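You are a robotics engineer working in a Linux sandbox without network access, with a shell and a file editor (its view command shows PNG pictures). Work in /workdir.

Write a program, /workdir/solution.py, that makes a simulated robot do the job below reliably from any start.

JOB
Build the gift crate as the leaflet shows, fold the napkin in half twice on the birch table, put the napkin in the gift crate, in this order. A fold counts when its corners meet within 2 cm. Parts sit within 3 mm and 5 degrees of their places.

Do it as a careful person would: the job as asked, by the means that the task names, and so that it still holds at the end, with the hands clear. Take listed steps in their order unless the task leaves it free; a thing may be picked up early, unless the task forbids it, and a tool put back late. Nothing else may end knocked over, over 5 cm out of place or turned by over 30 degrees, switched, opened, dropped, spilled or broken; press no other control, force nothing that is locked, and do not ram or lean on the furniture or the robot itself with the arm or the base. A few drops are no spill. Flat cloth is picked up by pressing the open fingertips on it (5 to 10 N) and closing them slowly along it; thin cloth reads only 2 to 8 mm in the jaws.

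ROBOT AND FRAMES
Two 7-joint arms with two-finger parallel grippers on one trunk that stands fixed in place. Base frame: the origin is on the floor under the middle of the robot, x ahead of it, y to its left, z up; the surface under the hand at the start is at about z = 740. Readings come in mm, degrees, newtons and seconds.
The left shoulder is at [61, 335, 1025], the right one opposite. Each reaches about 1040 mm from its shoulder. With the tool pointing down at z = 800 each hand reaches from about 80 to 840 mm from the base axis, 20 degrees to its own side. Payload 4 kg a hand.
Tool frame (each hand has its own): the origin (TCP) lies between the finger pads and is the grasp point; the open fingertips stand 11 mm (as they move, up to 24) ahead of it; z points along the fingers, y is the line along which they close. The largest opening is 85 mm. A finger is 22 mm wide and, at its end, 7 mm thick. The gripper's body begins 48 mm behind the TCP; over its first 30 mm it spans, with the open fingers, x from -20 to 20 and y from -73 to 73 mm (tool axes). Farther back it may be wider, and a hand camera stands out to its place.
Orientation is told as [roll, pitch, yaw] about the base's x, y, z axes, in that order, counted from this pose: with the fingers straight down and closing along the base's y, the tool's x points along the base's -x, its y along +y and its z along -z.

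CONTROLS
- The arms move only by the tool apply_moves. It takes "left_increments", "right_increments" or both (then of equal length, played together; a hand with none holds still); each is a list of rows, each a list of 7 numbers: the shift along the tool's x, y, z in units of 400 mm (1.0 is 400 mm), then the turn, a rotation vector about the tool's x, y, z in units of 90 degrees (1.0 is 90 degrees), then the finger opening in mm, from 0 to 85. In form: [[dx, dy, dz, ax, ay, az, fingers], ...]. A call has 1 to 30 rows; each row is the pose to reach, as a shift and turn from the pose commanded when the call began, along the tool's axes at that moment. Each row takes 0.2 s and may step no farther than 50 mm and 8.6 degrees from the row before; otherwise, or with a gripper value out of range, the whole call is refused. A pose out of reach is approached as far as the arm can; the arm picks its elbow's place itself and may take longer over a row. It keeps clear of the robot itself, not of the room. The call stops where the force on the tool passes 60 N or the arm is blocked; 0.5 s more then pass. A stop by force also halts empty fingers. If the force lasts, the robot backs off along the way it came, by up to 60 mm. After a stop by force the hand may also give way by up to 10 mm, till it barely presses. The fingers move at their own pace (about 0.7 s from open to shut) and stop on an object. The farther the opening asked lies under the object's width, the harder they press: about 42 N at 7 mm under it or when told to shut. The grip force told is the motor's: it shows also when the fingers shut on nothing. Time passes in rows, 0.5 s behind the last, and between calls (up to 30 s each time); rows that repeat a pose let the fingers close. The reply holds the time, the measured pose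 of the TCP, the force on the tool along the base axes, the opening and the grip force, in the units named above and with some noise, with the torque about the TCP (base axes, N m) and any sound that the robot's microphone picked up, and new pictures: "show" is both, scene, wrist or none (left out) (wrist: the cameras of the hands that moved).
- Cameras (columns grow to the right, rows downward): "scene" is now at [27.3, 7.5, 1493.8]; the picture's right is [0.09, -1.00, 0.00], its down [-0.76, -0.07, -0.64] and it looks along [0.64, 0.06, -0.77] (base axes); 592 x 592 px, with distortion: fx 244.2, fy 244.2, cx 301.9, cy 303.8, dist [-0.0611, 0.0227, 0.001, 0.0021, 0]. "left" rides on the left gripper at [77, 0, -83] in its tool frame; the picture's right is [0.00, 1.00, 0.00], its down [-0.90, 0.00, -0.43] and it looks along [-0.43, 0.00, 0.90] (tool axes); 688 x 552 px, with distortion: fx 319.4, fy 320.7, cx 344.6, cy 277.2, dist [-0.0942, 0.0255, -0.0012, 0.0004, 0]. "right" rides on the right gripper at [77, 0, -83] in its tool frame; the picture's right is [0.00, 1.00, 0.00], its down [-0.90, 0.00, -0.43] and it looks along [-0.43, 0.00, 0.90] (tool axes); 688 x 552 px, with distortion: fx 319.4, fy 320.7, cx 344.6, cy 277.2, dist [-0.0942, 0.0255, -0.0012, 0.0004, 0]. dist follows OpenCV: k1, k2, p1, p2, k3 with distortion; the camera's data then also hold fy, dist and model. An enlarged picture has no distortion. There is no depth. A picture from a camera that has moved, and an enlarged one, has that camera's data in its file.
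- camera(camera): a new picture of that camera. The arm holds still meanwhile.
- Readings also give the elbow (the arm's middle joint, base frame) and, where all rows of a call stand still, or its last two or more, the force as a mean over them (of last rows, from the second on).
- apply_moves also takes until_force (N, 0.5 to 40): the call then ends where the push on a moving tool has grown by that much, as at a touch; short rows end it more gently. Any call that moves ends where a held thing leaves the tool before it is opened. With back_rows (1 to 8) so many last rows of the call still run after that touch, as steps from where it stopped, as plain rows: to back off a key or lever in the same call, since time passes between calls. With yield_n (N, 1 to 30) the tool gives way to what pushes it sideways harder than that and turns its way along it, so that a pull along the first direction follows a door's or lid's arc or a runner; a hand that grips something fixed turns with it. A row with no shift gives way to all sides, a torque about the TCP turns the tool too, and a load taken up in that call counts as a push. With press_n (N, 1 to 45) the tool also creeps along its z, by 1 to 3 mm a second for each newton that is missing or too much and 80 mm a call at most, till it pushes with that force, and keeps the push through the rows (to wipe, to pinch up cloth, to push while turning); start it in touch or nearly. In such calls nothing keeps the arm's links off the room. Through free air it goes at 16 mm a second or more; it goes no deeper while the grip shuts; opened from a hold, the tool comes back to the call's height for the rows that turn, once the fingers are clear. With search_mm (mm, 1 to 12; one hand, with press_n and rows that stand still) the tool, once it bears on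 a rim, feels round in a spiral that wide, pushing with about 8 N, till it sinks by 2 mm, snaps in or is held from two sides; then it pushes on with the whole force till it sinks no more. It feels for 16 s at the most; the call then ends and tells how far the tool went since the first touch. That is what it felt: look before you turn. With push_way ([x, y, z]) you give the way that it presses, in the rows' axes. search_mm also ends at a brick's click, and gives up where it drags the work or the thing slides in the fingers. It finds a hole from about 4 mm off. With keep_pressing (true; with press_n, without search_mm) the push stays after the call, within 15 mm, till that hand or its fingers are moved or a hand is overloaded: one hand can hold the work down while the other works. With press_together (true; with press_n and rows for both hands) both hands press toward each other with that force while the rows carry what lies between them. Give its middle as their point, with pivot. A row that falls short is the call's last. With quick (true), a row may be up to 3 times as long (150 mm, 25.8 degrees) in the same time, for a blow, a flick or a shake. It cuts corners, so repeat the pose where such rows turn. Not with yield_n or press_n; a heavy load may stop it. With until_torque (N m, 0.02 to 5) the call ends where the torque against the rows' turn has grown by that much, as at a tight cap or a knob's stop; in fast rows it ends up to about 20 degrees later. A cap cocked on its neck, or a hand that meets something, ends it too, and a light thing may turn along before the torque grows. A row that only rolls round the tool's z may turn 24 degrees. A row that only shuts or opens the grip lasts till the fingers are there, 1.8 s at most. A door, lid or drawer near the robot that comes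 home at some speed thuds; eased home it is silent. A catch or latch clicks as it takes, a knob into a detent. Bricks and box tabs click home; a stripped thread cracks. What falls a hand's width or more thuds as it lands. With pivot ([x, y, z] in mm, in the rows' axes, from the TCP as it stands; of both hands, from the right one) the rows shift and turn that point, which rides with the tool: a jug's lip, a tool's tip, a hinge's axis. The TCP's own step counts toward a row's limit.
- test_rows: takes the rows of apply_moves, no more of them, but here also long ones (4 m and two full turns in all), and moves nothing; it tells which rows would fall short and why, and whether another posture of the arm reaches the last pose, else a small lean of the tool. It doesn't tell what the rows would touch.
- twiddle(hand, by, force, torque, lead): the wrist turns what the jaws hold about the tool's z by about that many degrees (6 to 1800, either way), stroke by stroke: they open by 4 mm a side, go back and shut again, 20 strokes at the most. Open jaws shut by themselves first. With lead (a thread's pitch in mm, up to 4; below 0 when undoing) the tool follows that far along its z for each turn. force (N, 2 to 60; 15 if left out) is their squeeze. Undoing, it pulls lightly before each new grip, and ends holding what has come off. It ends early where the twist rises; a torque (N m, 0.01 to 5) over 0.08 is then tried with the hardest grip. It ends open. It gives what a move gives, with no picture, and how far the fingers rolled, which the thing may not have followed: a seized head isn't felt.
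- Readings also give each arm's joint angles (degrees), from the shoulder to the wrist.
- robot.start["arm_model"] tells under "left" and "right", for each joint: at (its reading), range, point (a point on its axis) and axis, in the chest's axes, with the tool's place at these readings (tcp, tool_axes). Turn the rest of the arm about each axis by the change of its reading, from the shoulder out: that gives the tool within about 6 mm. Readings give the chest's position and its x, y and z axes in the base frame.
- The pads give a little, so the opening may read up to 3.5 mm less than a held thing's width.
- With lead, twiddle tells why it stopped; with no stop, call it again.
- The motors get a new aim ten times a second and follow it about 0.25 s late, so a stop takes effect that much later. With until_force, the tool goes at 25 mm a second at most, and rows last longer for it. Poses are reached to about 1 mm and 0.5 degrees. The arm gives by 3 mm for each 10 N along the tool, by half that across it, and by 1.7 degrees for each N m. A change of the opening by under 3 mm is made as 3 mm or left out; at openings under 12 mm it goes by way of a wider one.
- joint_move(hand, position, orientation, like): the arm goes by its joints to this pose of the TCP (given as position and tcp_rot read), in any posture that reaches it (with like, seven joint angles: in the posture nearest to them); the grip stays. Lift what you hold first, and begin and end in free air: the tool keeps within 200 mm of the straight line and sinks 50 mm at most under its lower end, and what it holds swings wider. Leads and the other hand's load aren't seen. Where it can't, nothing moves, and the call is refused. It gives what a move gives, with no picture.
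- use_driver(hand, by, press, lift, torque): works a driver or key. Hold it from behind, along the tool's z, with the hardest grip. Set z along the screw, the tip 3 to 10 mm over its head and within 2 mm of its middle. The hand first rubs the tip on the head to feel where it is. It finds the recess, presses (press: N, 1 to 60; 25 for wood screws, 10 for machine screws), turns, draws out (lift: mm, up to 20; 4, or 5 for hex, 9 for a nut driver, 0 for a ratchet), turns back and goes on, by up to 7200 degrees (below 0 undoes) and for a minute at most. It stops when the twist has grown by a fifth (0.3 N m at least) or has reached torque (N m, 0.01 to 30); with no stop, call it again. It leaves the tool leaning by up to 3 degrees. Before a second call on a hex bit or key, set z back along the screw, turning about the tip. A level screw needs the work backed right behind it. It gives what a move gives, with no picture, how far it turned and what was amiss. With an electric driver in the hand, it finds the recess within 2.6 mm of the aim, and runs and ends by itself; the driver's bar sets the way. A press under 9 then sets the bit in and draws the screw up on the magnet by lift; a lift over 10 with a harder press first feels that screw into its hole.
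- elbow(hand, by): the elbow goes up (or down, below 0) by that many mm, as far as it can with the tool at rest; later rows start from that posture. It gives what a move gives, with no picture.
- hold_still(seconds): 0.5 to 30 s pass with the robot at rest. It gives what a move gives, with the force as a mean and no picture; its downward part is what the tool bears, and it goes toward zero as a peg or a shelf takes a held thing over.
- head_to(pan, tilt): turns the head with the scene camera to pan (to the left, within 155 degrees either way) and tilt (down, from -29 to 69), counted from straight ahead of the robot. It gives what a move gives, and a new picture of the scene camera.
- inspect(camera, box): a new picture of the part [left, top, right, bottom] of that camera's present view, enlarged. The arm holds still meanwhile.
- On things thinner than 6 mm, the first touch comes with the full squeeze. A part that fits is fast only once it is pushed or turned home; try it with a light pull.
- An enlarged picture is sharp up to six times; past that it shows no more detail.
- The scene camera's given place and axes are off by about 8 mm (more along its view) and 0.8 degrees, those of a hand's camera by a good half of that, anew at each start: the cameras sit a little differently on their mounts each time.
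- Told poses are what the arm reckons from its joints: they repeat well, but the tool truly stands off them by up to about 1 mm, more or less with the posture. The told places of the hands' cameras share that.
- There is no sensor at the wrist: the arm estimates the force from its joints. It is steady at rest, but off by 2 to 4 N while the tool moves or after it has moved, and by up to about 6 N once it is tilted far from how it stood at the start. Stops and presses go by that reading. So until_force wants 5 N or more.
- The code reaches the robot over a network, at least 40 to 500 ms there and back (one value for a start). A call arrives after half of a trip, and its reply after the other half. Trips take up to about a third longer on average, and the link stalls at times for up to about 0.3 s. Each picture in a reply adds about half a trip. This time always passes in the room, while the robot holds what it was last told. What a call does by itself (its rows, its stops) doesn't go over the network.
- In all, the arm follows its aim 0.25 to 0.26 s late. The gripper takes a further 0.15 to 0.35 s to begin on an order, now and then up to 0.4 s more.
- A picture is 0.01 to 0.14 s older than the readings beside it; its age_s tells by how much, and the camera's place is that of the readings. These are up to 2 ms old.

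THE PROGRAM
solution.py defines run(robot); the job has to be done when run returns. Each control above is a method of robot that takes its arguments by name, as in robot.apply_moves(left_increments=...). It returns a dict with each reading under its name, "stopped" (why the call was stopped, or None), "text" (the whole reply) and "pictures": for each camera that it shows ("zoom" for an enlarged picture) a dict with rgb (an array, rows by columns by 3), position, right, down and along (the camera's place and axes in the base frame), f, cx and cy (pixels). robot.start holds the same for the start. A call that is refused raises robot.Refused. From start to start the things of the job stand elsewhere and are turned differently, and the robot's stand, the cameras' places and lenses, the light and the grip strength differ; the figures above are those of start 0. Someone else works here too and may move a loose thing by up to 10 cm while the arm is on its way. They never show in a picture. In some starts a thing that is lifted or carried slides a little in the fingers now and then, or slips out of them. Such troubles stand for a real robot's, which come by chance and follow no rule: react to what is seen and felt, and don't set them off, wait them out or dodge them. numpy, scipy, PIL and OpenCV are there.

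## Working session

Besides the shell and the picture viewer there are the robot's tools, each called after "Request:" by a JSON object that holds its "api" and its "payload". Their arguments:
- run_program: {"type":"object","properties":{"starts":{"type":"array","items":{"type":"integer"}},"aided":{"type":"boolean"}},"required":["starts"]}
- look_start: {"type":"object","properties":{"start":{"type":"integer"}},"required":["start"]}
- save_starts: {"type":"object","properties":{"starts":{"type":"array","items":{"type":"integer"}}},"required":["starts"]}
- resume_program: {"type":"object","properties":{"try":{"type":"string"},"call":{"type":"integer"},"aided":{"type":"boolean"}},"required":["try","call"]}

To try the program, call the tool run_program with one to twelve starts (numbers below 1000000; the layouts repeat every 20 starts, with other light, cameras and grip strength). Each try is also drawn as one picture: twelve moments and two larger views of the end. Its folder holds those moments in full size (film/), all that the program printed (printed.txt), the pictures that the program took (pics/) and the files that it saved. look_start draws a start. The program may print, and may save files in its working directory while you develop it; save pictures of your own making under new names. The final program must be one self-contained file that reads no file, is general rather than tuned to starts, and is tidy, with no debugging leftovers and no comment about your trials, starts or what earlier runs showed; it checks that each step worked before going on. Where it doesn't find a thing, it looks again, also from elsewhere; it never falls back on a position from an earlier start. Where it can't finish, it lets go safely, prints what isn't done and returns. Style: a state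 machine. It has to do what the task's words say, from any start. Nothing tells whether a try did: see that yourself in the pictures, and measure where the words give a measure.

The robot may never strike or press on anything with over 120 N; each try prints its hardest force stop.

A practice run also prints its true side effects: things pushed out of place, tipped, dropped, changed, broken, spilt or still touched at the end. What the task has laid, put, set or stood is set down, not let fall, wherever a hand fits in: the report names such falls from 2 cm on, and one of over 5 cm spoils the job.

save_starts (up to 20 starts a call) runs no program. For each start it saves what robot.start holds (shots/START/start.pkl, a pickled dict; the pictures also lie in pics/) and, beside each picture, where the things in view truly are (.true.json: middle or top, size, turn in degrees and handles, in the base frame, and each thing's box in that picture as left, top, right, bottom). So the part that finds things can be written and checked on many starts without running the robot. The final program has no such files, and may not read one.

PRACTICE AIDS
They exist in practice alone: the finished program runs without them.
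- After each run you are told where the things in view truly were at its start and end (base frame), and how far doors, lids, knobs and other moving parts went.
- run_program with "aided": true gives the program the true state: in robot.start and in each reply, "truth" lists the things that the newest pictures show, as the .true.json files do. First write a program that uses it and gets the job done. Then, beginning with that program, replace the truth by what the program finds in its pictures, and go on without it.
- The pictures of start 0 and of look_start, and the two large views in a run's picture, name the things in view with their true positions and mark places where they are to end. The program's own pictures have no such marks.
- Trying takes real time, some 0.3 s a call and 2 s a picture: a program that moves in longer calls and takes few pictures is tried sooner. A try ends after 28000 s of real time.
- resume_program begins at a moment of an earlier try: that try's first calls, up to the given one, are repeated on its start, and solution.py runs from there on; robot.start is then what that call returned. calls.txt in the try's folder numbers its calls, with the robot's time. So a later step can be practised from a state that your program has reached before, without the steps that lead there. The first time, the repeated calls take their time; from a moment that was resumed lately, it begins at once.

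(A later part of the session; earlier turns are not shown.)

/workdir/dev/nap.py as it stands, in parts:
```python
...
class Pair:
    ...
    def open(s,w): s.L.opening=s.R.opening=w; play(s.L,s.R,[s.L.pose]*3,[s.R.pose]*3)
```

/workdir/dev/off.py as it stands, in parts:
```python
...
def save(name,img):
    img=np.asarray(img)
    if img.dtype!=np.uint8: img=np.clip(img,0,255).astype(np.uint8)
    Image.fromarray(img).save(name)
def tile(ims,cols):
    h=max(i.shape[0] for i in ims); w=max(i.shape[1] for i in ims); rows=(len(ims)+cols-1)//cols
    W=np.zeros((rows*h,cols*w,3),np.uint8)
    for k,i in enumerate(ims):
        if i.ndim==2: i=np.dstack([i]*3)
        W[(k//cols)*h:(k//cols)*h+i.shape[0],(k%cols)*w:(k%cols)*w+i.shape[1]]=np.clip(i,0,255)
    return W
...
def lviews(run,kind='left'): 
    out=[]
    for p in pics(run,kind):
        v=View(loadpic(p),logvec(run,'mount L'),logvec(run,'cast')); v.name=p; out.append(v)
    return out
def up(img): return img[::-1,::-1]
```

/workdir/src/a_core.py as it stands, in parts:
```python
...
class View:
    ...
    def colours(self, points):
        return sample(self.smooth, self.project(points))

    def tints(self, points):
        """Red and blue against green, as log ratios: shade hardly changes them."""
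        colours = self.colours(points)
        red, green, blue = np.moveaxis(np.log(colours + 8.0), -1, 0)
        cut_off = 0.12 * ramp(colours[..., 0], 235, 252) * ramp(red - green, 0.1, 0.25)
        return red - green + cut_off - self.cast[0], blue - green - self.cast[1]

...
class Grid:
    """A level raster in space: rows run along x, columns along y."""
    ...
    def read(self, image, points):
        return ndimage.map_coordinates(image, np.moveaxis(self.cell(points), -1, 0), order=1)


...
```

```bash
cd /workdir; cat src/f_build.py; cat dev/layouts.py; ls -t dev | head -20
```

```text
# ---------------------------------------------------------------- building the crate

SLAT_OPENING = 26.0     # the open fingers fit between two slats in a row
GRIP_DEPTH = 7.5        # how far the fingertips reach down a slat's sides
GRIP_OFFSET = 18.0      # from the slat's middle toward the camera, which then sees a hole
CARRY_HEIGHT = 112.0    # of the TCP over the table: a held slat passes over the pegs

# Where the right hand looks for things from, as (x, y, height over the table); the first two mostly show all.
STATIONS = [(450, -380, 320), (430, -100, 320), (380, -560, 320), (620, -430, 330), (330, -200, 320), (420, 120, 320)]


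def planned_hold(colour, offset, lean):
    """A slat in the tool's frame, gripped off its middle and with the hand leaning along it."""
    along, down = turn([0, 1, 0], lean)[:, [0, 2]].T
    middle = fingertip_reach(SLAT_WIDTH) * UP + down * (11 * abs(along[2]) - GRIP_DEPTH) - along * offset
    return Slat(colour, [middle + along * HOLE_SPAN / 2 * end for end in (-1, 1)])


def pose_for(slat, hold):
    """The tool's pose at which a slat held that way lies at the given place."""
    axes = slat.axes() @ hold.axes(-UP).T
    return slat.middle - axes @ hold.middle, axes


def raised(pose, by):
    return pose[0] + UP * by, pose[1]


class Builder:
    """The states that build the crate with the right hand. Each returns the state that follows."""

    def __init__(self, work, then):
        self.work, self.hand, self.then = work, work.right, then
        self.step = 0           # slats in place
        self.loose = []         # slats seen lying about
        self.vacated = []       # level places from which slats were taken
        self.blocked = []       # points beside which the fingers did not get down
        self.slat = self.hold = self.grasp = self.place = None
        self.misses = 0

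    @property
    def colour(self):
        return LEAFLET[self.step][0]

    def built(self):
        return [self.work.crate.place_of(step) for step in range(self.step)]

    def travel(self, pose, opening=None):
        balls = HAND_BALLS
        if self.hold:
            balls = np.vstack([balls, np.column_stack([np.linspace(*self.hold.holes, 7), np.full(7, 16.0)])])
        self.work.travel(self.hand, pose, self.work.table_z + CARRY_HEIGHT, opening, balls)

    def look_from(self, station):
        x, y, height = station
        self.travel((np.array([x, y, self.work.table_z + height], float), tool_axes(-90)), 85)
        return self.hand.look()

    def note_slats(self, view):
        """Adds the slats in a view to those known; of two sightings the more complete one is kept."""
        grid = Grid((150, -750), (900, 350), self.work.table_z + 15, 2.5)
        for slat in find_slats(view, grid, self.built()):
            twins = [k for k in self.loose if k.colour == slat.colour and abs(k.along @ slat.along) > 0.98
                     and k.gap_to(slat.middle) < 10]
            if not twins or dist(*slat.holes) > dist(*twins[0].holes) + 8:
                self.loose = [k for k in self.loose if k not in twins] + [slat]

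    def get_to_know(self):
        """Finds the slats, sets the hand's camera right by their holes, and finds the leaflet."""
        work, views = self.work, []
        self.loose = []
        for station in STATIONS:
            views.append(self.look_from(station))
            self.note_slats(views[-1])
            if len(views) >= 2 and len(self.loose) >= 6:
                stand, fit = find_stand(views, work.table_z)
                if fit > 0.5:
                    break
        else:
            raise Trouble("the slats or the leaflet were not found")
        work.stand, self.hand.cast = stand, colour_cast(views[1], stand)
        middle = np.median([slat.middle for slat in self.loose], 0)
        for yaw, lean, shift in ((-90, 20, (20, 40, 125)), (-130, -22, (30, 0, 175)), (-180, 0, (0, 0, 145)),
                                 (-20, 0, (0, 0, 165)), (-90, 0, (20, 20, 145))):
            self.travel((middle + shift, tool_axes(yaw, lean)))
            views.append(self.hand.look())
        mount, holes = calibrate(views[-5:], self.loose)
        dbg('mount', mount, len(holes), np.median(holes[:, 2]), 'stand', work.stand.corner, fit, self.hand.cast)
        if len(holes) < 8:
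            return self.get_to_know
        self.hand.mount = mount
        work.table_z = float(np.median(holes[:, 2])) - SLAT_HEIGHT - BOARD_HEIGHT
        self.loose = []
        for view in views[:-5]:
            view.set_mount(mount)
            view.cast = self.hand.cast
            self.note_slats(view)
        work.stand, _ = find_stand(views[:-5], work.table_z)
        work.locate_crate(self.hand, 0, views[1:2])
        return self.choose_slat

    def survey(self):
        """Looks for the loose slats anew."""
        self.hold, self.loose, self.blocked = None, [], []
        self.work.locate_crate(self.hand, self.step)
        for station in STATIONS:
            self.note_slats(self.look_from(station))
            if len(self.loose) >= len(LEAFLET) - self.step and any(k.colour == self.colour for k in self.loose):
                break
        if not any(slat.colour == self.colour for slat in self.loose):
            raise Trouble(f"no loose {self.colour} slat was found")
        return self.choose_slat

    def best_grasp(self, slat, room=None):
        """The cheapest way to take a slat, as (cost, slat with its second hole on the camera's side, hold).

        room tells how much free room lies round points at the slat's level.
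        """
        best = (np.inf, None, None)
        for way, offset, lean in itertools.product((slat, slat.reversed()),
                                                   (GRIP_OFFSET, 32, 0, -35, 60, -70, 85, -90, 110, -110),
                                                   (0, 12, -12, 20, -20, 28, -28, -36)):
            hold = planned_hold(slat.colour, offset, lean)
            position, axes = pose_for(way, hold)
            cost = abs(offset - GRIP_OFFSET) / 40 + abs(lean) / 10 + 4 * (not self.fit_to_place(hold))
            cost += abs(self.hand.wrist_yaw(axes) + 110) / 200
            cost += sum(8 * max(0.0, 1 - dist(way.points(offset)[:2], spot[:2]) / 130) for spot in self.blocked)
            if cost >= best[0] or not self.hand.reaches(position, axes):
                continue
            cost += max(0.0, 14 - self.work.stand.gap_to_hand(position, axes)) * 1.5
            if self.work.crate.covers(position + axes @ [77, 0, -83], 35) and lean > 12:
                cost += 6
            if room:
                fingers = way.points(offset + np.array([-11, 0, 11])[:, None], [-20, -13, 13, 20])
                cost += max(0.0, 3 - room(fingers).min()) * 3
            if cost < best[0]:
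                best = (cost, way, hold)
        return best

    @staticmethod
    def fit_to_place(hold):
        """Whether a slat held this way can be measured and threaded onto the pegs."""
        return 5 < -hold.middle[0] < 55 and abs(hold.along[2]) < 0.16 and hold.middle[2] < 26

    def choose_slat(self):
        """Chooses the easiest slat of the colour that the leaflet asks for next."""
        fitting = [slat for slat in self.loose if slat.colour == self.colour]
        if not fitting:
            return self.survey
        middle = np.median([slat.middle for slat in self.loose], 0)
        plans = [(self.best_grasp(slat), slat) for slat in fitting]
        (cost, way, _), chosen = min(plans, key=lambda plan: plan[0][0] + dist(plan[1].middle, middle) / 200)
        if way is None:
            raise Trouble("a slat lies out of reach")
        self.loose.remove(chosen)
        self.slat = way
        return self.inspect_slat

    def look_at_slat(self, aside, height):
        """A picture from above the slat, as low as the arm and the leaflet allow, and the slat in it."""
        axes = tool_axes(yaw_of(self.slat.along) + 180)
        shifts = [aside, -aside, aside / 2, -aside / 2, 0.0]
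        for z, shift in itertools.product(self.slat.middle[2] + height + np.arange(0, 200, 20), shifts):
            position = at_height(self.slat.points(0.0, shift * np.sign(self.slat.axes()[0, 1] + 1e-6)), z)
            if self.hand.reaches(position, axes) and self.work.stand.gap_to_hand(position, axes) > 18:
                break
        self.travel((position, axes), 80)
        view = self.hand.look()
        grid = Grid(self.slat.middle - 190, self.slat.middle + 190, self.slat.middle[2], 1.5)
        near = [slat for slat in find_slats(view, grid, self.built(), [self.colour])
                if self.slat.gap_to(slat.holes).mean() < 20]
        seen = min(near, key=lambda slat: self.slat.gap_to(slat.holes).mean(), default=None)
        if seen and dist(seen.middle, self.slat.middle) > 10:
            self.slat, self.blocked = seen if seen.along @ self.slat.along > 0 else seen.reversed(), []
        return view, seen

    def inspect_slat(self):
        """Measures the chosen slat from two sides and plans the grasp."""
        tries = self.work.visits["inspect_slat"]
        sightings = [self.look_at_slat(55 * (-1) ** tries, 145), self.look_at_slat(0, 100 + 10 * tries)]
        slat = all(rough for _, rough in sightings) and measure_slat(sightings)
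        if not slat:
            dbg('not measured', [r and r.holes for _, r in sightings])
            return self.survey
        view = sightings[1][0]
        grid = Grid(slat.middle - 150, slat.middle + 150, slat.middle[2], 1.0)
        taken = np.maximum(paint(view, grid.points, "purple"), paint(view, grid.points, "orange")) > 0.5
        taken = ndimage.binary_opening(taken & (slat.gap_to(grid.points) > 2.5), iterations=2)
        taken[0, 0] = True
        room = ndimage.distance_transform_edt(~taken)
        cost, self.slat, self.grasp = self.best_grasp(slat, lambda points: grid.read(room, points))
        if self.slat is None:
            raise Trouble("a slat lies out of reach")
        dbg('slat', self.colour, self.slat.holes.ravel(), 'cost', cost, 'hold', self.grasp.middle, self.grasp.along)
        return self.take_slat

    def take_slat(self):
        hand, pose = self.hand, pose_for(self.slat, self.grasp)
        self.travel(raised(pose, 45), SLAT_OPENING)
        hand.go(raised(pose, 16), step=20)
        hand.settle(*raised(pose, 16))
        hand.feel(*pose)
        dbg('down', pose[0], st(hand))
        if hand.position[2] > pose[0][2] + 3.5:
            self.blocked.append(hand.position + hand.axes[:, 2] * fingertip_reach(SLAT_OPENING))
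            hand.go(raised(pose, 45))
            return self.inspect_slat
        hand.grip(0)
        dbg('grip', st(hand))
        if not 7 < hand.width < SLAT_WIDTH + 2.5:
            hand.grip(SLAT_OPENING)
            hand.go(raised(pose, 45))
            return self.survey
        if abs(self.slat.along[2]) < 0.01 and not self.work.crate.covers(self.slat.holes).any():
            self.vacated.append(self.slat)
        self.hold, self.blocked = self.grasp, []
        hand.go(raised(pose, 25), step=12)
        return self.aim_slat if self.fit_to_place(self.hold) else self.regrip_slat

    def check_hold(self, view):
        """Measures how the slat lies in the fingers. Tells whether it is fit to be threaded."""
        if self.hand.width < 7:
            raise Interrupted("the slat has left the fingers")
        self.hold, whole = see_held_slat(view, self.hand.pose, self.hold) or (self.hold, False)
        dbg('held', self.hold.middle, self.hold.along * 100, whole)
        return whole and self.fit_to_place(self.hold)

    def regrip_slat(self):
        """Sets the slat down where another has lain, to take it again in the usual way."""
        hand = self.hand
        if abs(self.hold.along[2]) < 0.16:
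            self.check_hold(hand.look())
        spots = [way for spot in self.vacated for way in (spot, spot.reversed())
                 if all(other.gap_to(np.linspace(*spot.holes, 20)).min() > 14 for other in self.loose)
                 and hand.reaches(*pose_for(way, self.hold))
                 and self.work.stand.gap_to_hand(*pose_for(way, self.hold)) > 14]
        if not spots:
            raise Trouble("there is no place to set a slat down")
        spot = min(spots, key=lambda way: self.best_grasp(way)[0] + dist(pose_for(way, self.hold)[1], hand.axes) / 5)
        pose = pose_for(spot, self.hold)
        self.travel(raised(pose, 45))
        hand.go(raised(pose, 14), step=20)
        hand.feel(*raised(pose, -4))
        dbg('set down', pose[0], st(hand))
        hand.grip(SLAT_OPENING)
        self.hold = None
        hand.go(raised(pose, 45), step=20)
        self.vacated = [other for other in self.vacated if dist(other.middle, spot.middle) > 1]
        self.slat = self.best_grasp(spot)[1]
        return self.inspect_slat

    def aim_slat(self):
        """Measures the slat and the pegs in one picture, from over the crate's middle."""
        work, hand = self.work, self.hand
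        side = work.crate.place_of(self.step)
        way = min((side, side.reversed()), key=lambda way: abs(hand.wrist_yaw(pose_for(way, self.hold)[1]) + 135))
        over_middle = Slat(self.colour, way.holes - way.middle + at_height(work.crate.middle, work.table_z + 98))
        position, axes = pose_for(over_middle, planned_hold(self.colour, 0, 0))
        self.travel((position + axes[:, 0] * GRIP_OFFSET, axes))
        view = hand.look()
        if not self.check_hold(view):
            return self.regrip_slat
        near = [k for k, peg in enumerate(work.crate.pegs()) if (peg - work.crate.middle) @ way.along > 0]
        if not work.measure_crate(hand, view, work.crate, self.step, 4, near):
            work.locate_crate(hand, self.step)
            if dist(work.crate.place_of(self.step).holes, side.holes) > 6:
                return self.aim_slat
        self.place = work.crate.place_of(self.step)
        if self.place.along @ way.along < 0:
            self.place = self.place.reversed()
        return self.thread_slat

    def thread_slat(self):
        """Lowers the slat until the pegs' tips stand in its holes, and checks that they do."""
        hand, crate = self.hand, self.work.crate
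        position, axes = pose_for(self.place, self.hold)
        if self.misses > 1:
            position = position + heading(110 * self.misses) * 1.5
        on_tips = crate.middle[2] + PEG_HEIGHT + SLAT_HEIGHT - self.place.middle[2]
        above = raised((position, axes), on_tips + 6)
        hand.go((at_height(position, max(hand.position[2], above[0][2])), axes), above, step=25)
        hand.settle(*above)
        dbg('hover', hand.position - above[0], np.degrees(Rotation.from_matrix(axes @ hand.axes.T).as_rotvec()))
        before = self.hold
        hand.feel(*raised((position, axes), on_tips - 11))
        dbg('thread', hand.position - position, on_tips, st(hand))
        view = hand.look()
        fit_to_go_on = self.check_hold(view)
        height = hand.position[2] - position[2]
        peg = at_height(self.place.holes[1], crate.middle[2])
        in_hole = peg_in_hole(view, peg, self.place.middle[2] + height)
        dbg('in hole', in_hole)
        if fit_to_go_on and height < on_tips - 6 and abs(self.hold.along[2] - before.along[2]) < 0.045 and in_hole > 0.1:
            return self.seat_slat
        self.misses += 1
        hand.go(raised((position, axes), on_tips + 25), step=10)
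        return self.aim_slat

    def seat_slat(self):
        """Lowers the slat along the pegs until it rests, and lets go."""
        hand = self.hand
        seat = at_height(hand.position, pose_for(self.place, self.hold)[0][2])
        for _ in range(3):
            hand.feel(seat - UP * 2, hand.axes, 7, 3.5)
            dbg('seat', hand.position - seat, st(hand))
            if hand.position[2] < seat[2] + 2.5:
                break
        hand.grip(SLAT_OPENING)
        self.hold = None
        hand.go(raised(hand.pose, 20), step=10)
        return self.check_slat

    def check_slat(self):
        """Looks at the crate from above: every slat so far has to sit in its place."""
        work = self.work
        view = work.locate_crate(self.hand, self.step + 1)
        if not slat_sits(view, work.crate.place_of(self.step)):
            dbg('does not sit')
            return self.survey
        self.step, self.misses = self.step + 1, 0
        work.note_progress(f"{self.step} of {len(LEAFLET)} slats are in place")
        return self.choose_slat if self.step < len(LEAFLET) else self.then

    def recover(self):
        """After a stopped move: carries on with the slat if it is still held, else looks round."""
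        self.hand.rise(self.hand.position[2] + 30)
        if self.hold and self.hand.width > 7:
            return self.aim_slat if self.fit_to_place(self.hold) else self.regrip_slat
        return self.survey if self.work.crate else self.get_to_know
LAYOUTS={0: {'crate': ([453.0, -53.0, 751.0], -12.0), 'stand': ([628.3491589986261, -201.34494218417478, 740.0], -1.0), 'tray': ([671.4, 377.2, 756], -10.5), 'edges': (258.0, 635.0)}, 1: {'crate': ([400.0, -20.0, 751.0], 17.0), 'stand': ([572.3491589986261, -172.34494218417478, 740.0], -1.0), 'tray': ([614.9, 460.7, 756], -10.9), 'edges': (208.0, 685.0)}, 2: {'crate': ([412.0, -24.0, 751.0], -12.0), 'stand': ([583.0, -155.0, 740.0], 0.0), 'tray': ([661.6, 435.0, 756], -7.6), 'edges': (208.0, 685.0)}, 3: {'crate': ([391.0, -134.0, 751.0], 6.0), 'stand': ([556.0, -258.0, 740.0], 0.0), 'tray': ([672.0, 364.0, 756], -4.0), 'edges': (208.0, 585.0)}, 4: {'crate': ([381.0, -111.0, 751.0], -16.0), 'stand': ([586.6791697022852, -260.59108978150954, 740.0], 1.0), 'tray': ([590.2, 285.3, 756], -1.0), 'edges': (208.0, 585.0)}, 5: {'crate': ([404.0, -109.0, 751.0], 5.0), 'stand': ([568.3855473947492, -270.1177268673427, 740.0], 2.0), 'tray': ([630.1, 318.7, 756], 27.9), 'edges': (208.0, 585.0)}, 6: {'crate': ([388.0, -170.0, 751.0], -20.0), 'stand': ([587.6791697022852, -304.59108978150954, 740.0], 1.0), 'tray': ([656.7, 242.3, 756], 1.2), 'edges': (208.0, 535.0)}, 7: {'crate': ([413.0, -169.0, 751.0], -10.0), 'stand': ([570.3491589986261, -304.3449421841748, 740.0], -1.0), 'tray': ([675.7, 278.0, 756], -0.7), 'edges': (208.0, 535.0)}, 8: {'crate': ([404.0, -46.0, 751.0], -2.0), 'stand': ([569.3491589986261, -148.34494218417478, 740.0], -1.0), 'tray': ([657.5, 410.6, 756], 9.6), 'edges': (208.0, 685.0)}, 9: {'crate': ([464.0, -178.0, 751.0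], -6.0), 'stand': ([625.0, -304.0, 740.0], 0.0), 'tray': ([674.5, 351.3, 756], -16.8), 'edges': (258.0, 535.0)}, 10: {'crate': ([420.0, -177.0, 751.0], -8.0), 'stand': ([585.6791697022852, -309.59108978150954, 740.0], 1.0), 'tray': ([659.7, 276.1, 756], -15.7), 'edges': (208.0, 535.0)}, 11: {'crate': ([453.0, -188.0, 751.0], -4.0), 'stand': ([608.6791697022852, -319.59108978150954, 740.0], 1.0), 'tray': ([659.0, 316.3, 756], -1.5), 'edges': (258.0, 535.0)}, 12: {'crate': ([473.0, -202.0, 751.0], 3.0), 'stand': ([622.7277587796988, -302.6264204806775, 740.0], -2.0), 'tray': ([662.3, 290.1, 756], 7.5), 'edges': (258.0, 535.0)}, 13: {'crate': ([437.0, -53.0, 751.0], -2.0), 'stand': ([610.1369024568064, -200.84495836786672, 740.0], -3.0000000000000004), 'tray': ([700.8, 405.0, 756], -22.3), 'edges': (258.0, 635.0)}, 14: {'crate': ([502.0, -185.0, 751.0], 10.0), 'stand': ([669.3491589986261, -313.3449421841748, 740.0], -1.0), 'tray': ([758.6, 266.4, 756], 15.3), 'edges': (308.0, 535.0)}, 15: {'crate': ([433.0, -24.0, 751.0], 4.0), 'stand': ([633.0, -165.0, 740.0], 0.0), 'tray': ([701.5, 443.2, 756], 20.5), 'edges': (258.0, 685.0)}, 16: {'crate': ([396.0, -196.0, 751.0], 4.0), 'stand': ([549.5776838395701, -300.0010984963594, 740.0], -4.0), 'tray': ([639.0, 324.0, 756], -2.8), 'edges': (208.0, 535.0)}, 17: {'crate': ([406.0, -103.0, 751.0], -3.0), 'stand': ([556.6791697022852, -255.59108978150954, 740.0], 1.0), 'tray': ([630.3, 400.7, 756], -20.3), 'edges': (208.0, 585.0)}, 18: {'crate': ([508.0, -194.0, 751.0], -4.0), 'stand': ([658.5776838395701, -305.0010984963594, 740.0], -4.0), 'tray': ([757.4, 279.2, 756], 13.6), 'edges': (308.0, 535.0)}, 19: {'crate': ([451.0, -59.0, 751.0], 13.0), 'stand': ([631.1180040788429, -217.5794462290543, 740.0], 3.0000000000000004), 'tray': ([724.1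, 340.7, 756], -9.0), 'edges': (258.0, 635.0)}}
t11.py
evar.py
e40a.py
lib40.py
e38a.py
var
lib38.py
layouts.py
lib34.py
e37a.py
o2.py
e36a.py
e35a.py
e34.py
e34a.py
e33.py
e31.py
lib31.py
ov.py
util.py
```

```bash
cd /workdir; cat dev/t11.py; cat dev/off.py; ls runs | tail -40; cat dev/e38a.py
```

```text
exec(open('dev/off.py').read())
ims=[]
for r,k in [('080_start143',3),('080_start152',3),('061_start123',-1),('061_start137',-1),('061_start132',-1),('060_start109',-1),('060_start126',-1),('061_start104',-1)]:
    e=[float(x) for x in re.search(r'edges (.*)',open(f'runs/{r}/log.txt').read()).group(1).split()]
    v=lviews(r)[k]; g=Grid((e[0]-30,e[2]-200),(e[0]+370,e[2]+200),742,1.0); c=Cloth(v,g,np.ones(g.shape,bool))
    red,blue=v.tints(g.points); print(r,c.area,v.cast,np.percentile(blue[c.mask],[5,25,50,75,95]),np.percentile(blue[~c.mask],[5,25,50,75,95]),np.percentile(red[c.mask],[5,50,95]),np.percentile(red[~c.mask],[5,50,95]))
    ims.append(up(np.dstack([c.yellow*255,c.yellow*255,c.mask*160])))
save('v/a.png',tile(ims,4))
import json,glob,os,pickle,sys,time
import numpy as np
from PIL import Image
def loadpic(png):
    d=json.load(open(png[:-4]+'.json')); d['rgb']=np.array(Image.open(png).convert('RGB')); return d
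def pics(run,kind='*'): return sorted(glob.glob(f'runs/{run}/pics/*_{kind}.png'))
def truth(s): return json.load(open(f'shots/{s%20}/pics/000_scene.true.json'))['things']
for f in sorted(glob.glob('src/*.py')): exec(compile(open(f).read(),f,'exec'))
np.set_printoptions(precision=2,suppress=True,linewidth=200)
def save(name,img):
    img=np.asarray(img)
    if img.dtype!=np.uint8: img=np.clip(img,0,255).astype(np.uint8)
    Image.fromarray(img).save(name)
def tile(ims,cols):
    h=max(i.shape[0] for i in ims); w=max(i.shape[1] for i in ims); rows=(len(ims)+cols-1)//cols
    W=np.zeros((rows*h,cols*w,3),np.uint8)
    for k,i in enumerate(ims):
        if i.ndim==2: i=np.dstack([i]*3)
        W[(k//cols)*h:(k//cols)*h+i.shape[0],(k%cols)*w:(k%cols)*w+i.shape[1]]=np.clip(i,0,255)
    return W
import re
def run_mount(run):
    for l in open(f'runs/{run}/log.txt'):
        if l.startswith('mount'): return np.array(re.findall(r'-?\d+\.?\d*',l[l.index('['):l.index(']')]),float)
def run_start(run): return int(run.split('start')[1])
def runs_of(*n): return [os.path.basename(d) for k in n for d in sorted(glob.glob(f'runs/{k:03d}_start*'))]
def tslat(t):
    c=np.array(t['centre'])+UP*4.8; return Slat(t['name'].split()[0],[c+heading(t['yaw'])*104*e for e in (-1,1)])
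def tcrate(s):
    c=[t for t in truth(s) if t['name']=='gift crate' and 'centre' in t][0]; return Crate(at_height(c['centre'],751),c['yaw']+90)
def tstand(s):
    l=[t for t in truth(s) if t['name']=='crate leaflet'][0]; a=l['yaw']+90
    return Stand(at_height(np.array(l['centre'])-heading(a)*93-heading(a+90)*210,740),a)
def tool_of(v):
    told=np.column_stack([v.picture[k] for k in ("right","down","along")])
    a=np.radians(25.5); C=np.array([[0,1,0],[-np.cos(a),0,-np.sin(a)],[-np.sin(a),0,np.cos(a)]]).T
    axes=told@C.T; return np.array(v.picture['position'])-axes@[77,0,-83],axes
def held_pics(run):
    m=run_mount(run); P=pics(run,'right'); cast=colour_cast(View(loadpic(P[2]),m),tstand(run_start(run))); out=[]
    for p in P:
        z=json.load(open(p[:-4]+'.json'))['position'][2]
        if 885<z<945:
            v=View(loadpic(p),m,cast); pos,ax=tool_of(v); v.name=p
            for c in ('purple','orange'):
                if paint(v,pos+np.array([[x,y,17] for x in (30,50,70) for y in (-5,5)])@ax.T,c).mean()>0.8: out.append((v,(pos,ax),c))
    return out
def logvec(run,key):
    for l in open(f'runs/{run}/log.txt'):
        if l.startswith(key): return np.array(re.findall(r'-?\d+\.?\d*',l[l.index('['):l.index(']')]),float)
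def lviews(run,kind='left'): 
    out=[]
    for p in pics(run,kind):
        v=View(loadpic(p),logvec(run,'mount L'),logvec(run,'cast')); v.name=p; out.append(v)
    return out
def up(img): return img[::-1,::-1]
060_start104
060_start109
060_start121
060_start123
060_start126
060_start132
060_start137
060_start138
061_start104
061_start121
061_start123
061_start132
061_start137
061_start138
062_start123
063_start123
064_start123
065_start123
066_start123
067_start123
068_start123
069_start123
070_start123
071_start123
072_start123
073_start123
074_start123
075_start123
076_start123
077_start123
078_start123
079_start123
080_start143
080_start144
080_start145
080_start152
080_start157
080_start158
081_start123
082_start123
V=[((-68,14),180,50,20,(40,0)), ((-30,66),180,56,22,(85,80)), ((-48,-5),90,50,22,(65,-10))]
@scratch
def run(w,f,robot):
    snatch2(f,*V[w.layout%3]); mark(robot,'pulled')
    f.survey(f.in_lane(180,0)+[0,30,0],330); S=target(f)
    for k in range(2):
        stretch(f,S,*((0,1),(3,2))[k%2]); s=sides(f.work.robot); dbg('sides',s.round())
```

```bash
cd /workdir; cat src/c_crate.py; cat dev/sh dev/mark dev/ov.py dev/o2.py
```

```text
# ---------------------------------------------------------------- seeing the crate

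BASE_SIDE, BASE_HEIGHT = 236.0, 11.0
PEG_RADIUS, PEG_HEIGHT, PEG_TIP_RADIUS, PEG_TAPER = 2.8, 49.0, 1.4, 4.0

# The leaflet's steps 2 to 6, slat by slat: colour, layer, and the side's direction from the crate's middle.
LEAFLET = [(colour, layer, side)
           for layer, colour in enumerate(("purple", "orange", "purple", "orange", "purple"))
           for side in ((0, 180) if colour == "purple" else (90, 270))]


class Crate:
    """The crate's base: the middle of its upper face, and its turn (0 when square to the robot)."""

    def __init__(self, middle, yaw):
        self.middle, self.yaw = np.array(middle, float), float(yaw)

    def pegs(self):
        return np.array([self.middle + heading(self.yaw + 45 + 90 * k) * HOLE_SPAN / np.sqrt(2) for k in range(4)])

    def place_of(self, step):
        colour, layer, side = LEAFLET[step]
        middle = self.middle + heading(self.yaw + side) * HOLE_SPAN / 2 + UP * SLAT_HEIGHT * (layer + 1)
        return Slat(colour, [middle + heading(self.yaw + side + 90) * HOLE_SPAN / 2 * end for end in (-1, 1)])

    def covers(self, points, margin=0.0):
        offset = np.asarray(points)[..., :2] - self.middle[:2]
        return np.maximum(*(abs(offset @ heading(self.yaw + a)[:2]) for a in (0, 90))) < BASE_SIDE / 2 + margin


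def slid_mean(image, offsets):
    """For each cell, the mean of the image at these offsets (in cells) from it."""
    offsets = np.round(offsets).astype(int)
    pad = int(abs(offsets).max())
    wide = np.pad(image, pad)
    rows, columns = image.shape
    return sum(wide[pad + r:pad + r + rows, pad + c:pad + c + columns] for r, c in offsets) / len(offsets)


def find_crate(view, grid, built, about_yaw):
    """Rough pose of the crate, by its base's outline or the slats already on it, and the fit (up to 1)."""
    colours = view.colours(grid.points)
    red, blue = view.tints(grid.points)
    seen = view.shows(grid.points)
    light = colours.sum(-1) > 0.45 * np.percentile(colours.sum(-1)[seen], 80)
    wood = (seen & light & (red > -0.1) & (red < 0.27) & (blue < -0.07)).astype(np.float32)
    wood = cv2.blur(wood, (int(130 / grid.step),) * 2, borderType=cv2.BORDER_CONSTANT)
    slopes = np.array(np.gradient(colours, axis=(0, 1))) / (colours.mean(-1, keepdims=True) + 12)
    steps = range(max(0, built - 4), built)
    paints = [paint(view, grid.points + UP * SLAT_HEIGHT * (LEAFLET[s][1] + 1), LEAFLET[s][0]) for s in steps]
    shares = np.linspace(0.04, 0.96, 12)[:, None]
    best = (-1.0, None)
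    for yaw in about_yaw + np.arange(-45, 45, 1.5):
        terms = []
        for step, painted in zip(steps, paints):
            holes = Crate(np.zeros(3), yaw).place_of(step).holes[:, :2]
            terms.append(slid_mean(painted, (holes[0] + (holes[1] - holes[0]) * shares) / grid.step))
        for side in range(0, 360, 90) if built < 3 else ():
            out, along = heading(yaw + side)[:2], heading(yaw + side + 90)[:2]
            edge, clutter = (np.linalg.norm(slopes[0] * d[0] + slopes[1] * d[1], axis=-1) for d in (out, along))
            edges = seen * (edge - clutter) / (edge + clutter + 0.05)
            terms.append(slid_mean(edges, (out / 2 + along * (shares - 0.5)) * BASE_SIDE / grid.step))
        fits = (np.mean(terms, 0) * 2 + np.min(terms, 0)) / 3 * ramp(wood, 0.3, 0.7)
        if fits.max() > best[0]:
            best = (float(fits.max()), Crate(grid.point(peak(fits)), yaw))
    return best[1], best[0]


def peg_outline(view, foot, covered):
    """Points and tangents of what the camera sees of a peg above the height that slats cover."""
    toward = unit((view.position - foot) * [1, 1, 0])
    aside = np.cross(UP, toward)
    angles = np.linspace(0, 2 * np.pi, 20, endpoint=False)[:, None]
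    spokes = np.cos(angles) * toward + np.sin(angles) * aside
    points, tangents = [foot + UP * PEG_HEIGHT + PEG_TIP_RADIUS * spokes], [np.cross(UP, spokes)]
    heights = np.linspace(covered + 1, PEG_HEIGHT - PEG_TAPER, 14)[:, None]
    for side in (-1, 1):
        points.append(foot + side * PEG_RADIUS * aside + UP * heights)
        tangents.append(np.tile(UP, (len(heights), 1)))
    return np.concatenate(points), np.concatenate(tangents)


def peg_in_hole(view, foot, slat_top):
    """How well the picture shows a peg's tip standing out of a slat."""
    points, tangents = peg_outline(view, foot, min(slat_top - foot[2], PEG_HEIGHT - PEG_TAPER - 2))
    return float(view.outline_fit(points, tangents, square_of_shifts(5, 0.5), 0.03).max())


def fit_crate(views, crate, built, reach, pegs):
    """The crate's exact pose from its pegs, within reach (mm) of a guess, and each peg's fit."""
    covered = SLAT_HEIGHT * ((built + 1) // 2)
    maps = []
    for k in pegs:
        foot = crate.pegs()[k]
        tip = foot + UP * PEG_HEIGHT
        for view in views:
            if view.shows(np.array([tip, foot + UP * covered]), 6).all():
                span = np.ceil(1.6 * reach / view.mm_per_pixel(tip))
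                step = max(0.5, span / 30)
                fits = view.outline_fit(*peg_outline(view, foot, covered), square_of_shifts(span, step), 0.03)
                maps.append((k, view, span, step, fits))
    if not maps:
        return crate, np.zeros(len(pegs))
    arms = crate.pegs() - crate.middle

    def peg_fits(changes):
        found = np.zeros((4, len(changes)))
        for k, view, span, step, fits in maps:
            tip = crate.pegs()[k] + UP * PEG_HEIGHT
            moved = changes * [1, 1, 0] + changes[:, 2:] * unit(np.cross(UP, arms[k]))
            cells = (view.project(tip + moved) - view.project(tip) + span) / step
            found[k] += ndimage.map_coordinates(fits, cells.T, order=1) / sum(m[0] == k for m in maps)
        return found

    change = np.zeros(3)
    for span, step in ((reach, max(0.4, reach / 16)), (0.7, 0.1)):
        changes = change + np.array(list(itertools.product(np.arange(-span, span + step / 2, step), repeat=3)))
        change = changes[np.argmax(peg_fits(changes).sum(0))]
    yaw = crate.yaw + np.degrees(change[2] / np.linalg.norm(arms[0]))
    return Crate(crate.middle + change * [1, 1, 0], yaw), peg_fits(change[None])[list(pegs), 0]


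def calibrate_on_pegs(views, crate, built):
    """A camera's mount error, from pictures of a crate whose pose is about known, and the pegs' fit in the poorest."""
    values = np.zeros(10)
    for reach in (14, 4, 2):
        seen = [fit_crate([view], crate, built, reach, range(4)) for view in views]
        pixels = [view.project(found.pegs() + UP * PEG_HEIGHT) for view, (found, _) in zip(views, seen)]

        def errors(values):
            tips = Crate(crate.middle + values[6:9], crate.yaw + values[9]).pegs() + UP * PEG_HEIGHT
            for view in views:
                view.set_mount(values[:6])
            missed = [view.project(tips) - found for view, found in zip(views, pixels)]
            return np.concatenate([np.ravel(missed), values / [10, 10, 10, 1, 1, 1, 4, 4, 3, 1]])

        values = optimize.least_squares(errors, values, loss="cauchy", f_scale=reach / 2).x
        dbg('pegs', values, np.std(errors(values)[:-10]))
    return values[:6], min(fits.mean() for _, fits in seen)


def slat_sits(view, place):
    """Whether a slat shows at its place, and not farther out as it would if it sat higher."""
    along = np.linspace(-85, 85, 18)[:, None]
    away = np.sign((place.middle - view.position) @ place.axes()[:, 1])
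    upon = paint(view, place.points(along, [-4.0, 0.0, 4.0]), place.colour)
    beyond = paint(view, place.points(along, away * (SLAT_WIDTH / 2 + 3)), place.colour)
    return upon.mean(0).min() > 0.6 and beyond.mean() < 0.3


# ---------------------------------------------------------------- the leaflet, which stands in the way

STAND_WIDTH, STAND_DEPTH, STAND_HEIGHT = 420.0, 193.0, 265.0
UP_FACE = unit([STAND_DEPTH / 2, 0, STAND_HEIGHT])

# Balls (x, y, z, radius in the tool's frame) that take in the gripper, its camera and the wrist.
HAND_BALLS = np.array([[0, 0, 0, 25], [0, -43, -62, 23], [0, 43, -62, 23], [77, 0, -95, 30],
                       [0, 0, -120, 48], [0, 0, -200, 48], [0, 0, -290, 50]], float)


class Stand:
    """The leaflet, which stands like a tent: the right end of its front foot, and its turn."""

    def __init__(self, corner, yaw):
        self.corner, self.axes = np.array(corner, float), turn(UP, yaw)

    def gap_to(self, points):
        x, y, z = np.moveaxis((points - self.corner) @ self.axes, -1, 0)
        out, up = unit([STAND_HEIGHT, STAND_DEPTH / 2])
        face = np.maximum((abs(x - STAND_DEPTH / 2) - STAND_DEPTH / 2) * out + z * up, z - STAND_HEIGHT)
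        return np.hypot(np.maximum(face, 0), np.maximum(abs(y - STAND_WIDTH / 2) - STAND_WIDTH / 2, 0))

    def gap_to_hand(self, position, axes, balls=HAND_BALLS):
        return float((self.gap_to(position + balls[:, :3] @ axes.T) - balls[:, 3]).min())

    def in_front(self, position, room=140.0):
        """The nearest point with that much room to the line of the front foot."""
        return position - self.axes[:, 0] * max(0.0, (position - self.corner) @ self.axes[:, 0] + room)


def paper(red, blue):
    return ramp(abs(red), 0.17, 0.11) * ramp(abs(blue), 0.18, 0.11)


def find_stand(views, table_z):
    """The leaflet by its lower and right edges, where paper meets wood, and by its print; with the fit (up to 1)."""
    feet = np.linspace(15, STAND_WIDTH / 2, 8)[:, None] * [0, 1, 0]
    sides = np.linspace(12, 100, 6)[:, None] * UP_FACE
    face = (sides[:, None] + feet).reshape(-1, 3)
    best = np.array([640.0, -220.0, 0.0])
    for span, step, yaws, margin in ((210, 7, np.arange(-15, 16, 3.0), 9), (12, 1.5, np.arange(-3, 3.1, 0.75), 3)):
        on_paper = np.concatenate([feet + margin * UP_FACE, sides + [0, margin, 0]])
        on_wood = np.concatenate([feet - [margin, 0, 0], sides - [0, margin, 0]])
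        corners = Grid(best - span, best + span, table_z, step).points.reshape(-1, 1, 3)
        fits = np.zeros((len(yaws), len(corners)))
        for fit, yaw in zip(fits, best[2] + yaws):
            inner, outer, print_ = (corners + points @ turn(UP, yaw).T for points in (on_paper, on_wood, face))
            edges = inked = 0.0
            for view in views:
                (red, blue), (_, wood_blue) = view.tints(inner), view.tints(outer)
                edges = np.maximum(edges, ramp(blue - wood_blue, 0.03, 0.2) * paper(red, blue) * view.shows(inner))
                inked = np.maximum(inked, ((1 - paper(*view.tints(print_))) * view.shows(print_)).mean(1))
            fit += np.sqrt(edges[:, :len(feet)].mean(1) * edges[:, len(feet):].mean(1)) * ramp(inked, 0.05, 0.2)
        k, c = np.unravel_index(np.argmax(fits), fits.shape)
        best = np.array([*corners[c, 0, :2], best[2] + yaws[k]])
    return Stand(at_height(best, table_z), best[2]), float(fits.max())


def colour_cast(view, stand):
    """The tints that a camera gives to the leaflet's white paper."""
    spots = np.arange(10, 200, 6.0)[:, None, None] * UP_FACE + np.arange(10, STAND_WIDTH - 5, 6.0)[:, None] * [0, 1, 0]
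    spots = stand.corner + spots.reshape(-1, 3) @ stand.axes.T
    darkest, brightest = view.colours(spots).min(-1), view.colours(spots).max(-1)
    usable = view.shows(spots) & (paper(*view.tints(spots)) > 0.5) & (brightest < 250)
    if usable.sum() < 50:
        return view.cast
    return view.cast + np.median(view.tints(spots[usable & (darkest > 0.7 * np.median(darkest[usable]))]), 1)
# usage: sh run# [regex of lines]; compact log
cd /workdir; for d in runs/$(printf %03d $1)_*; do echo "## $d"; grep -E "^(${2:-.})" $d/log.txt | sed 's/array//g; s/  */ /g; s/\.0\b//g; s/, /,/g; s/\. *\([], ]\)/\1/g; s/[()]//g; s/,74[0-4]\]/]/g; s/\],\[/|/g; s/\[\[/[/g; s/\]\]/]/g' | cut -c1-${3:-170}; tail -2 $d/printed.txt; done
cd /workdir; for d in runs/$(printf %03d $1)_*; do echo -n "$d: "; grep MARK $d/log.txt | while read a n t; do echo -n "$n=$(awk -v t=$t '$2+0<=t+0.051 {c=$1} END {print c}' $d/calls.txt) "; done; echo; done
# usage: ov.py run# "indices" [starts]  -> ortho views of left pics
exec(open('dev/off.py').read())
R=runs_of(*map(int,sys.argv[1].split(','))); idx=[int(x) for x in sys.argv[2].split()]
if len(sys.argv)>3 and sys.argv[3]: R=[r for r in R if r.split('start')[1] in sys.argv[3].split()]
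step=float(sys.argv[4]) if len(sys.argv)>4 else 1.0
ims=[]
for r in R:
    e=[float(x) for x in re.search(r'edges (.*)',open(f'runs/{r}/log.txt').read()).group(1).split()]
    V=lviews(r)
    for k in idx:
        if k>=len(V): ims.append(np.zeros((5,5,3))); continue
        g=Grid((e[0]-20,e[2]-260),(e[0]+380,e[2]+200),742,step)
        im=V[k].colours(g.points)*V[k].shows(g.points)[...,None]; im=im*min(2.0,200/np.percentile(im,97))
        im=up(np.clip(im,0,255)).astype(np.uint8).copy()
        cv2.putText(im,r[4:]+' '+V[k].name[-12:-9],(4,14),0,0.5,(255,255,255)); ims.append(im)
save('v/a.png',tile(ims,int(sys.argv[5]) if len(sys.argv)>5 else max(len(idx),min(len(ims),4))))
# usage: o2.py step cols  run:picindex:x0:x1:y0:y1 ...   ortho crops of left pictures with a 50 mm grid
exec(open('dev/off.py').read())
step=float(sys.argv[1]); ims=[]
for a in sys.argv[3:]:
    r,k,*b=a.split(':'); r=[x for x in runs_of(int(r[:3])) if x.endswith(r[3:])][0]; v=lviews(r)[int(k)]; b=[float(x) for x in b]
    g=Grid((b[0],b[2]),(b[1],b[3]),742,step); im=v.colours(g.points)*v.shows(g.points)[...,None]; im=np.clip(im*min(2.0,220/np.percentile(im,97)),0,255)
    for x in range(0,900,50):
        for y in range(-400,800,50):
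            c=g.cell([x,y]).round().astype(int)
            if (c>0).all() and (c<g.shape).all(): im[c[0]-1:c[0]+1,c[1]-1:c[1]+1]=(0,0,255)
    im=up(im).astype(np.uint8).copy(); cv2.putText(im,a,(4,14),0,0.45,(255,255,255)); ims.append(im)
save('v/a.png',tile(ims,int(sys.argv[2])))
```

```bash
cd /workdir; cat > dev/t12.py <<'E'
exec(open('dev/off.py').read())
ims=[]
for r,k in [('080_start143',3),('061_start132',-1),('060_start109',-1),('061_start104',-1)]:
    e=[float(x) for x in re.search(r'edges (.*)',open(f'runs/{r}/log.txt').read()).group(1).split()]
    v=lviews(r)[k]; g=Grid((e[0]-30,e[2]-200),(e[0]+370,e[2]+200),742,1.0)
    red,blue=v.tints(g.points); im=v.colours(g.points)
    ims+=[up(im*min(2,220/np.percentile(im,97))),up(np.clip(-blue*255,0,255)),up(np.clip((red+0.2)*500,0,255))]
save('v/a.png',tile(ims,3))
E
rm -f v/a.png; python3 dev/t12.py
```

```text
(no output)
```

View /workdir/v/a.png

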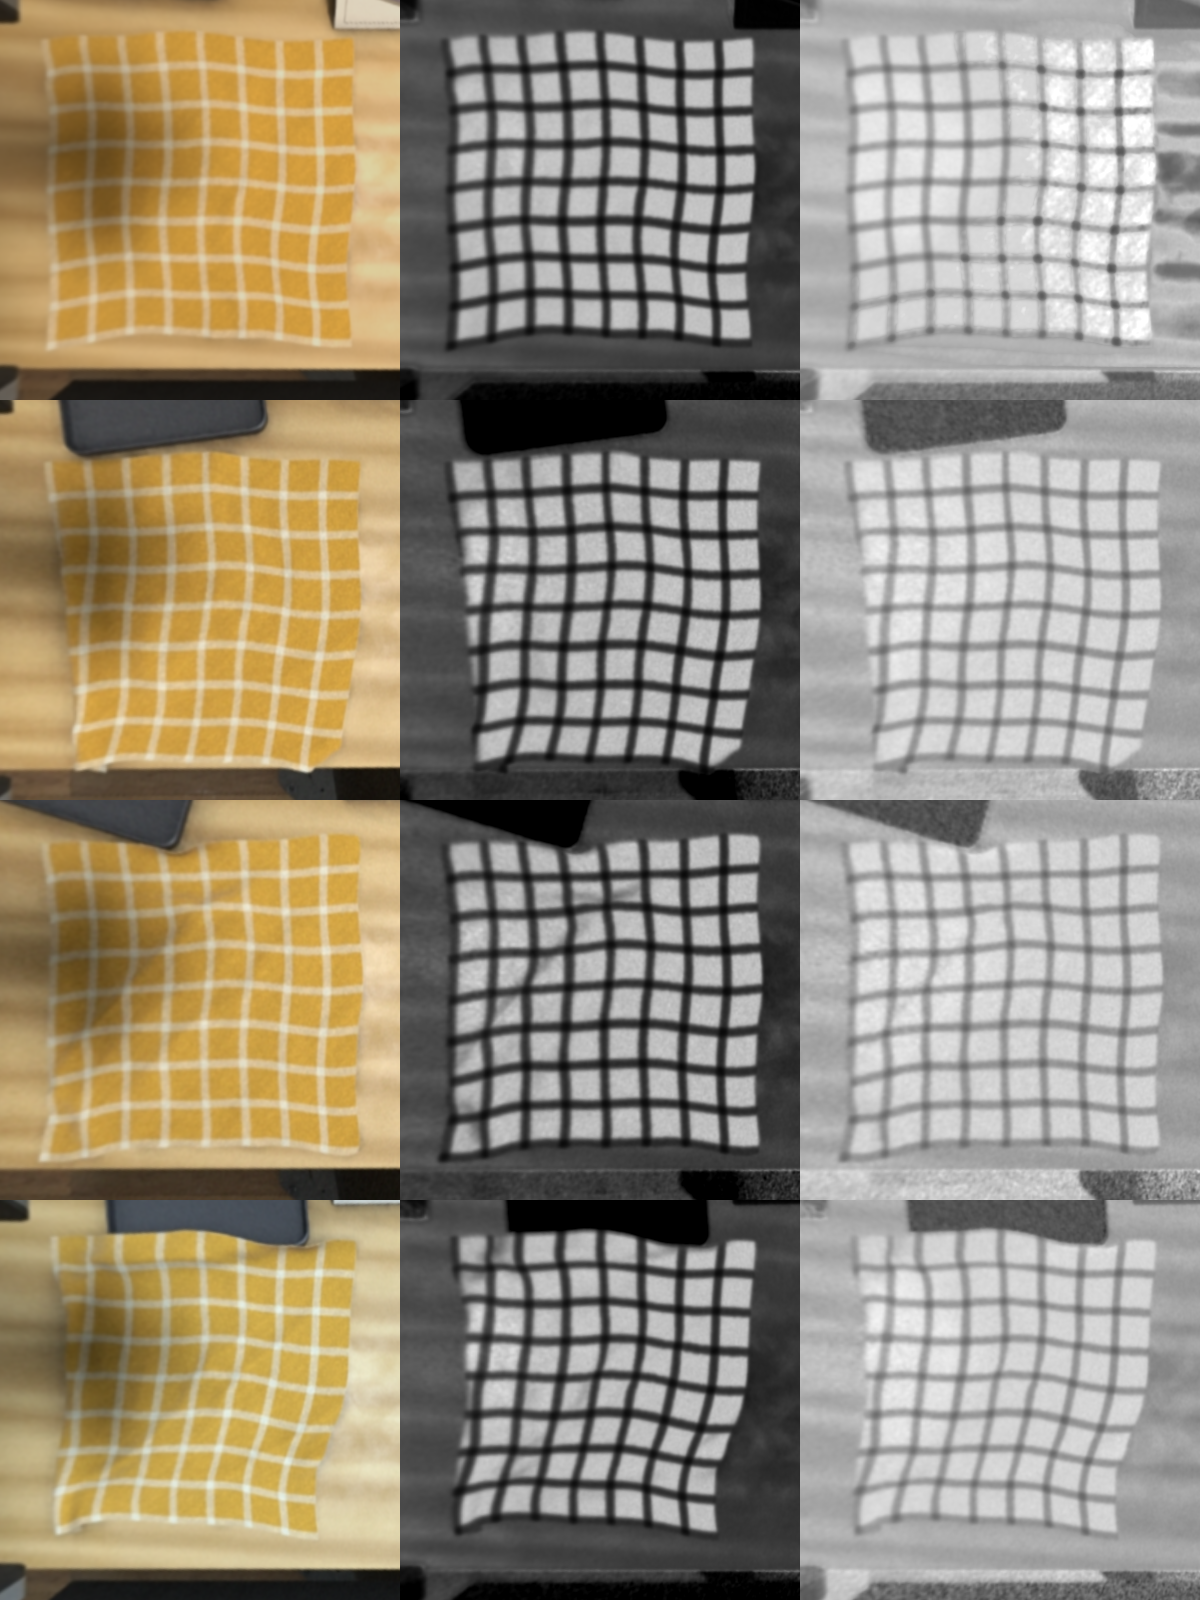

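```bash
cd /workdir; bash dev/sh 80 "snatch|pulled|dragged|sides|far|edges|tray" 150 | head -70; rm -f v/a.png; python3 dev/ov.py 80 "0 1 2" "143 152 158 145" 1.2 3
```

```text
## runs/080_start143
edges 208 585 300
tray [672 364 756] -4
snatch -68,14 2 [605 384 760] T[601,463|580,298,769|739,264,745|760,444,745] d03=160 d12=164 all=242
pulled 248 300 T[345,433|239,208|552,259|563,428] d03=218 d12=317 all=392
far 318
dragged [242,443|242,158] T[189,447,669|220,145|520,254|428,543] d03=267 d12=319 all=449
sides [256 308 317 305]
dragged [526,442|525,159] T[225,452,745|227,143|544,146|537,463] d03=312 d12=317 all=446
sides [315 309 317 318]
## runs/080_start144
edges 208 585 300
tray [590.2 285.3 756] -1
snatch -30,66 2.5 [561 352 762] T[505,374,761|508,198,755|662,189,745|674,370,745] d03=170 d12=155 all=243
pulled 293 380 T[221,400|412,239|561,244,747|508,434] d03=289 d12=149 all=374
far 318
dragged [242,442|242,158] T[228,462|224,160|437,111|490,361] d03=281 d12=219 all=409
sides [298 296 219 256]
dragged [526,442|526,159] T[226,461,745|257,163|539,139|542,448] d03=316 d12=283 all=449
sides [316 300 282 304]
## runs/080_start145
edges 208 585 300
tray [630.1 318.7 756] 27.9
snatch -48,-5 1.7 [590 292 763] T[518,365,745|596,204,760|740,269,745|663,433,745] d03=160 d12=159 all=242
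pulled 273 290 T[411,368|341,243|511,185|542,404] d03=136 d12=180 all=258
far 318
## runs/080_start152
edges 258 535 250
tray [662.3 290.1 756] 7.5
snatch -68,14 2.3 [593 295 760] T[573,373|585,206,767|748,205,745|732,386,745] d03=160 d12=164 all=243
pulled 298 250 T[383,368|278,157|589,193|605,333,745] d03=225 d12=313 all=371
far 287
dragged [281,391|280,110] T[236,390,678|259,96|551,184|490,474] d03=275 d12=305 all=443
sides [256 308 307 298]
dragged [546,392|545,109] T[243,400|251,93|566,95|557,413] d03=314 d12=315 all=444
sides [315 307 312 319]
## runs/080_start157
edges 208 585 300
tray [630.3 400.7 756] -20.3
snatch -48,-5 1.6 [583 413 762] T[591,516,745|527,361,771|666,286,745|737,453,745] d03=159 d12=160 all=242
pulled 273 290 T[389,464|373,293|490,259|560,399,755] d03=183 d12=122 all=229
far 318
## runs/080_start158
edges 308 535 250
tray [757.4 279.2 756] 13.6
snatch -68,14 2 [687 277 760] T[660,352|689,189,769|851,204,745|817,382,745] d03=160 d12=164 all=242
pulled 348 250 T[443,370|328,159|643,167|660,362,764] d03=218 d12=315 all=390
far 318
dragged [343,392|342,110] T[329,409|320,98|615,194|541,472] d03=221 d12=310 all=434
sides [236 306 311 289]
dragged [627,393|626,110] T[328,398|333,94|643,93,745|639,414] d03=311 d12=310 all=443
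sides [313 304 312 318]
```

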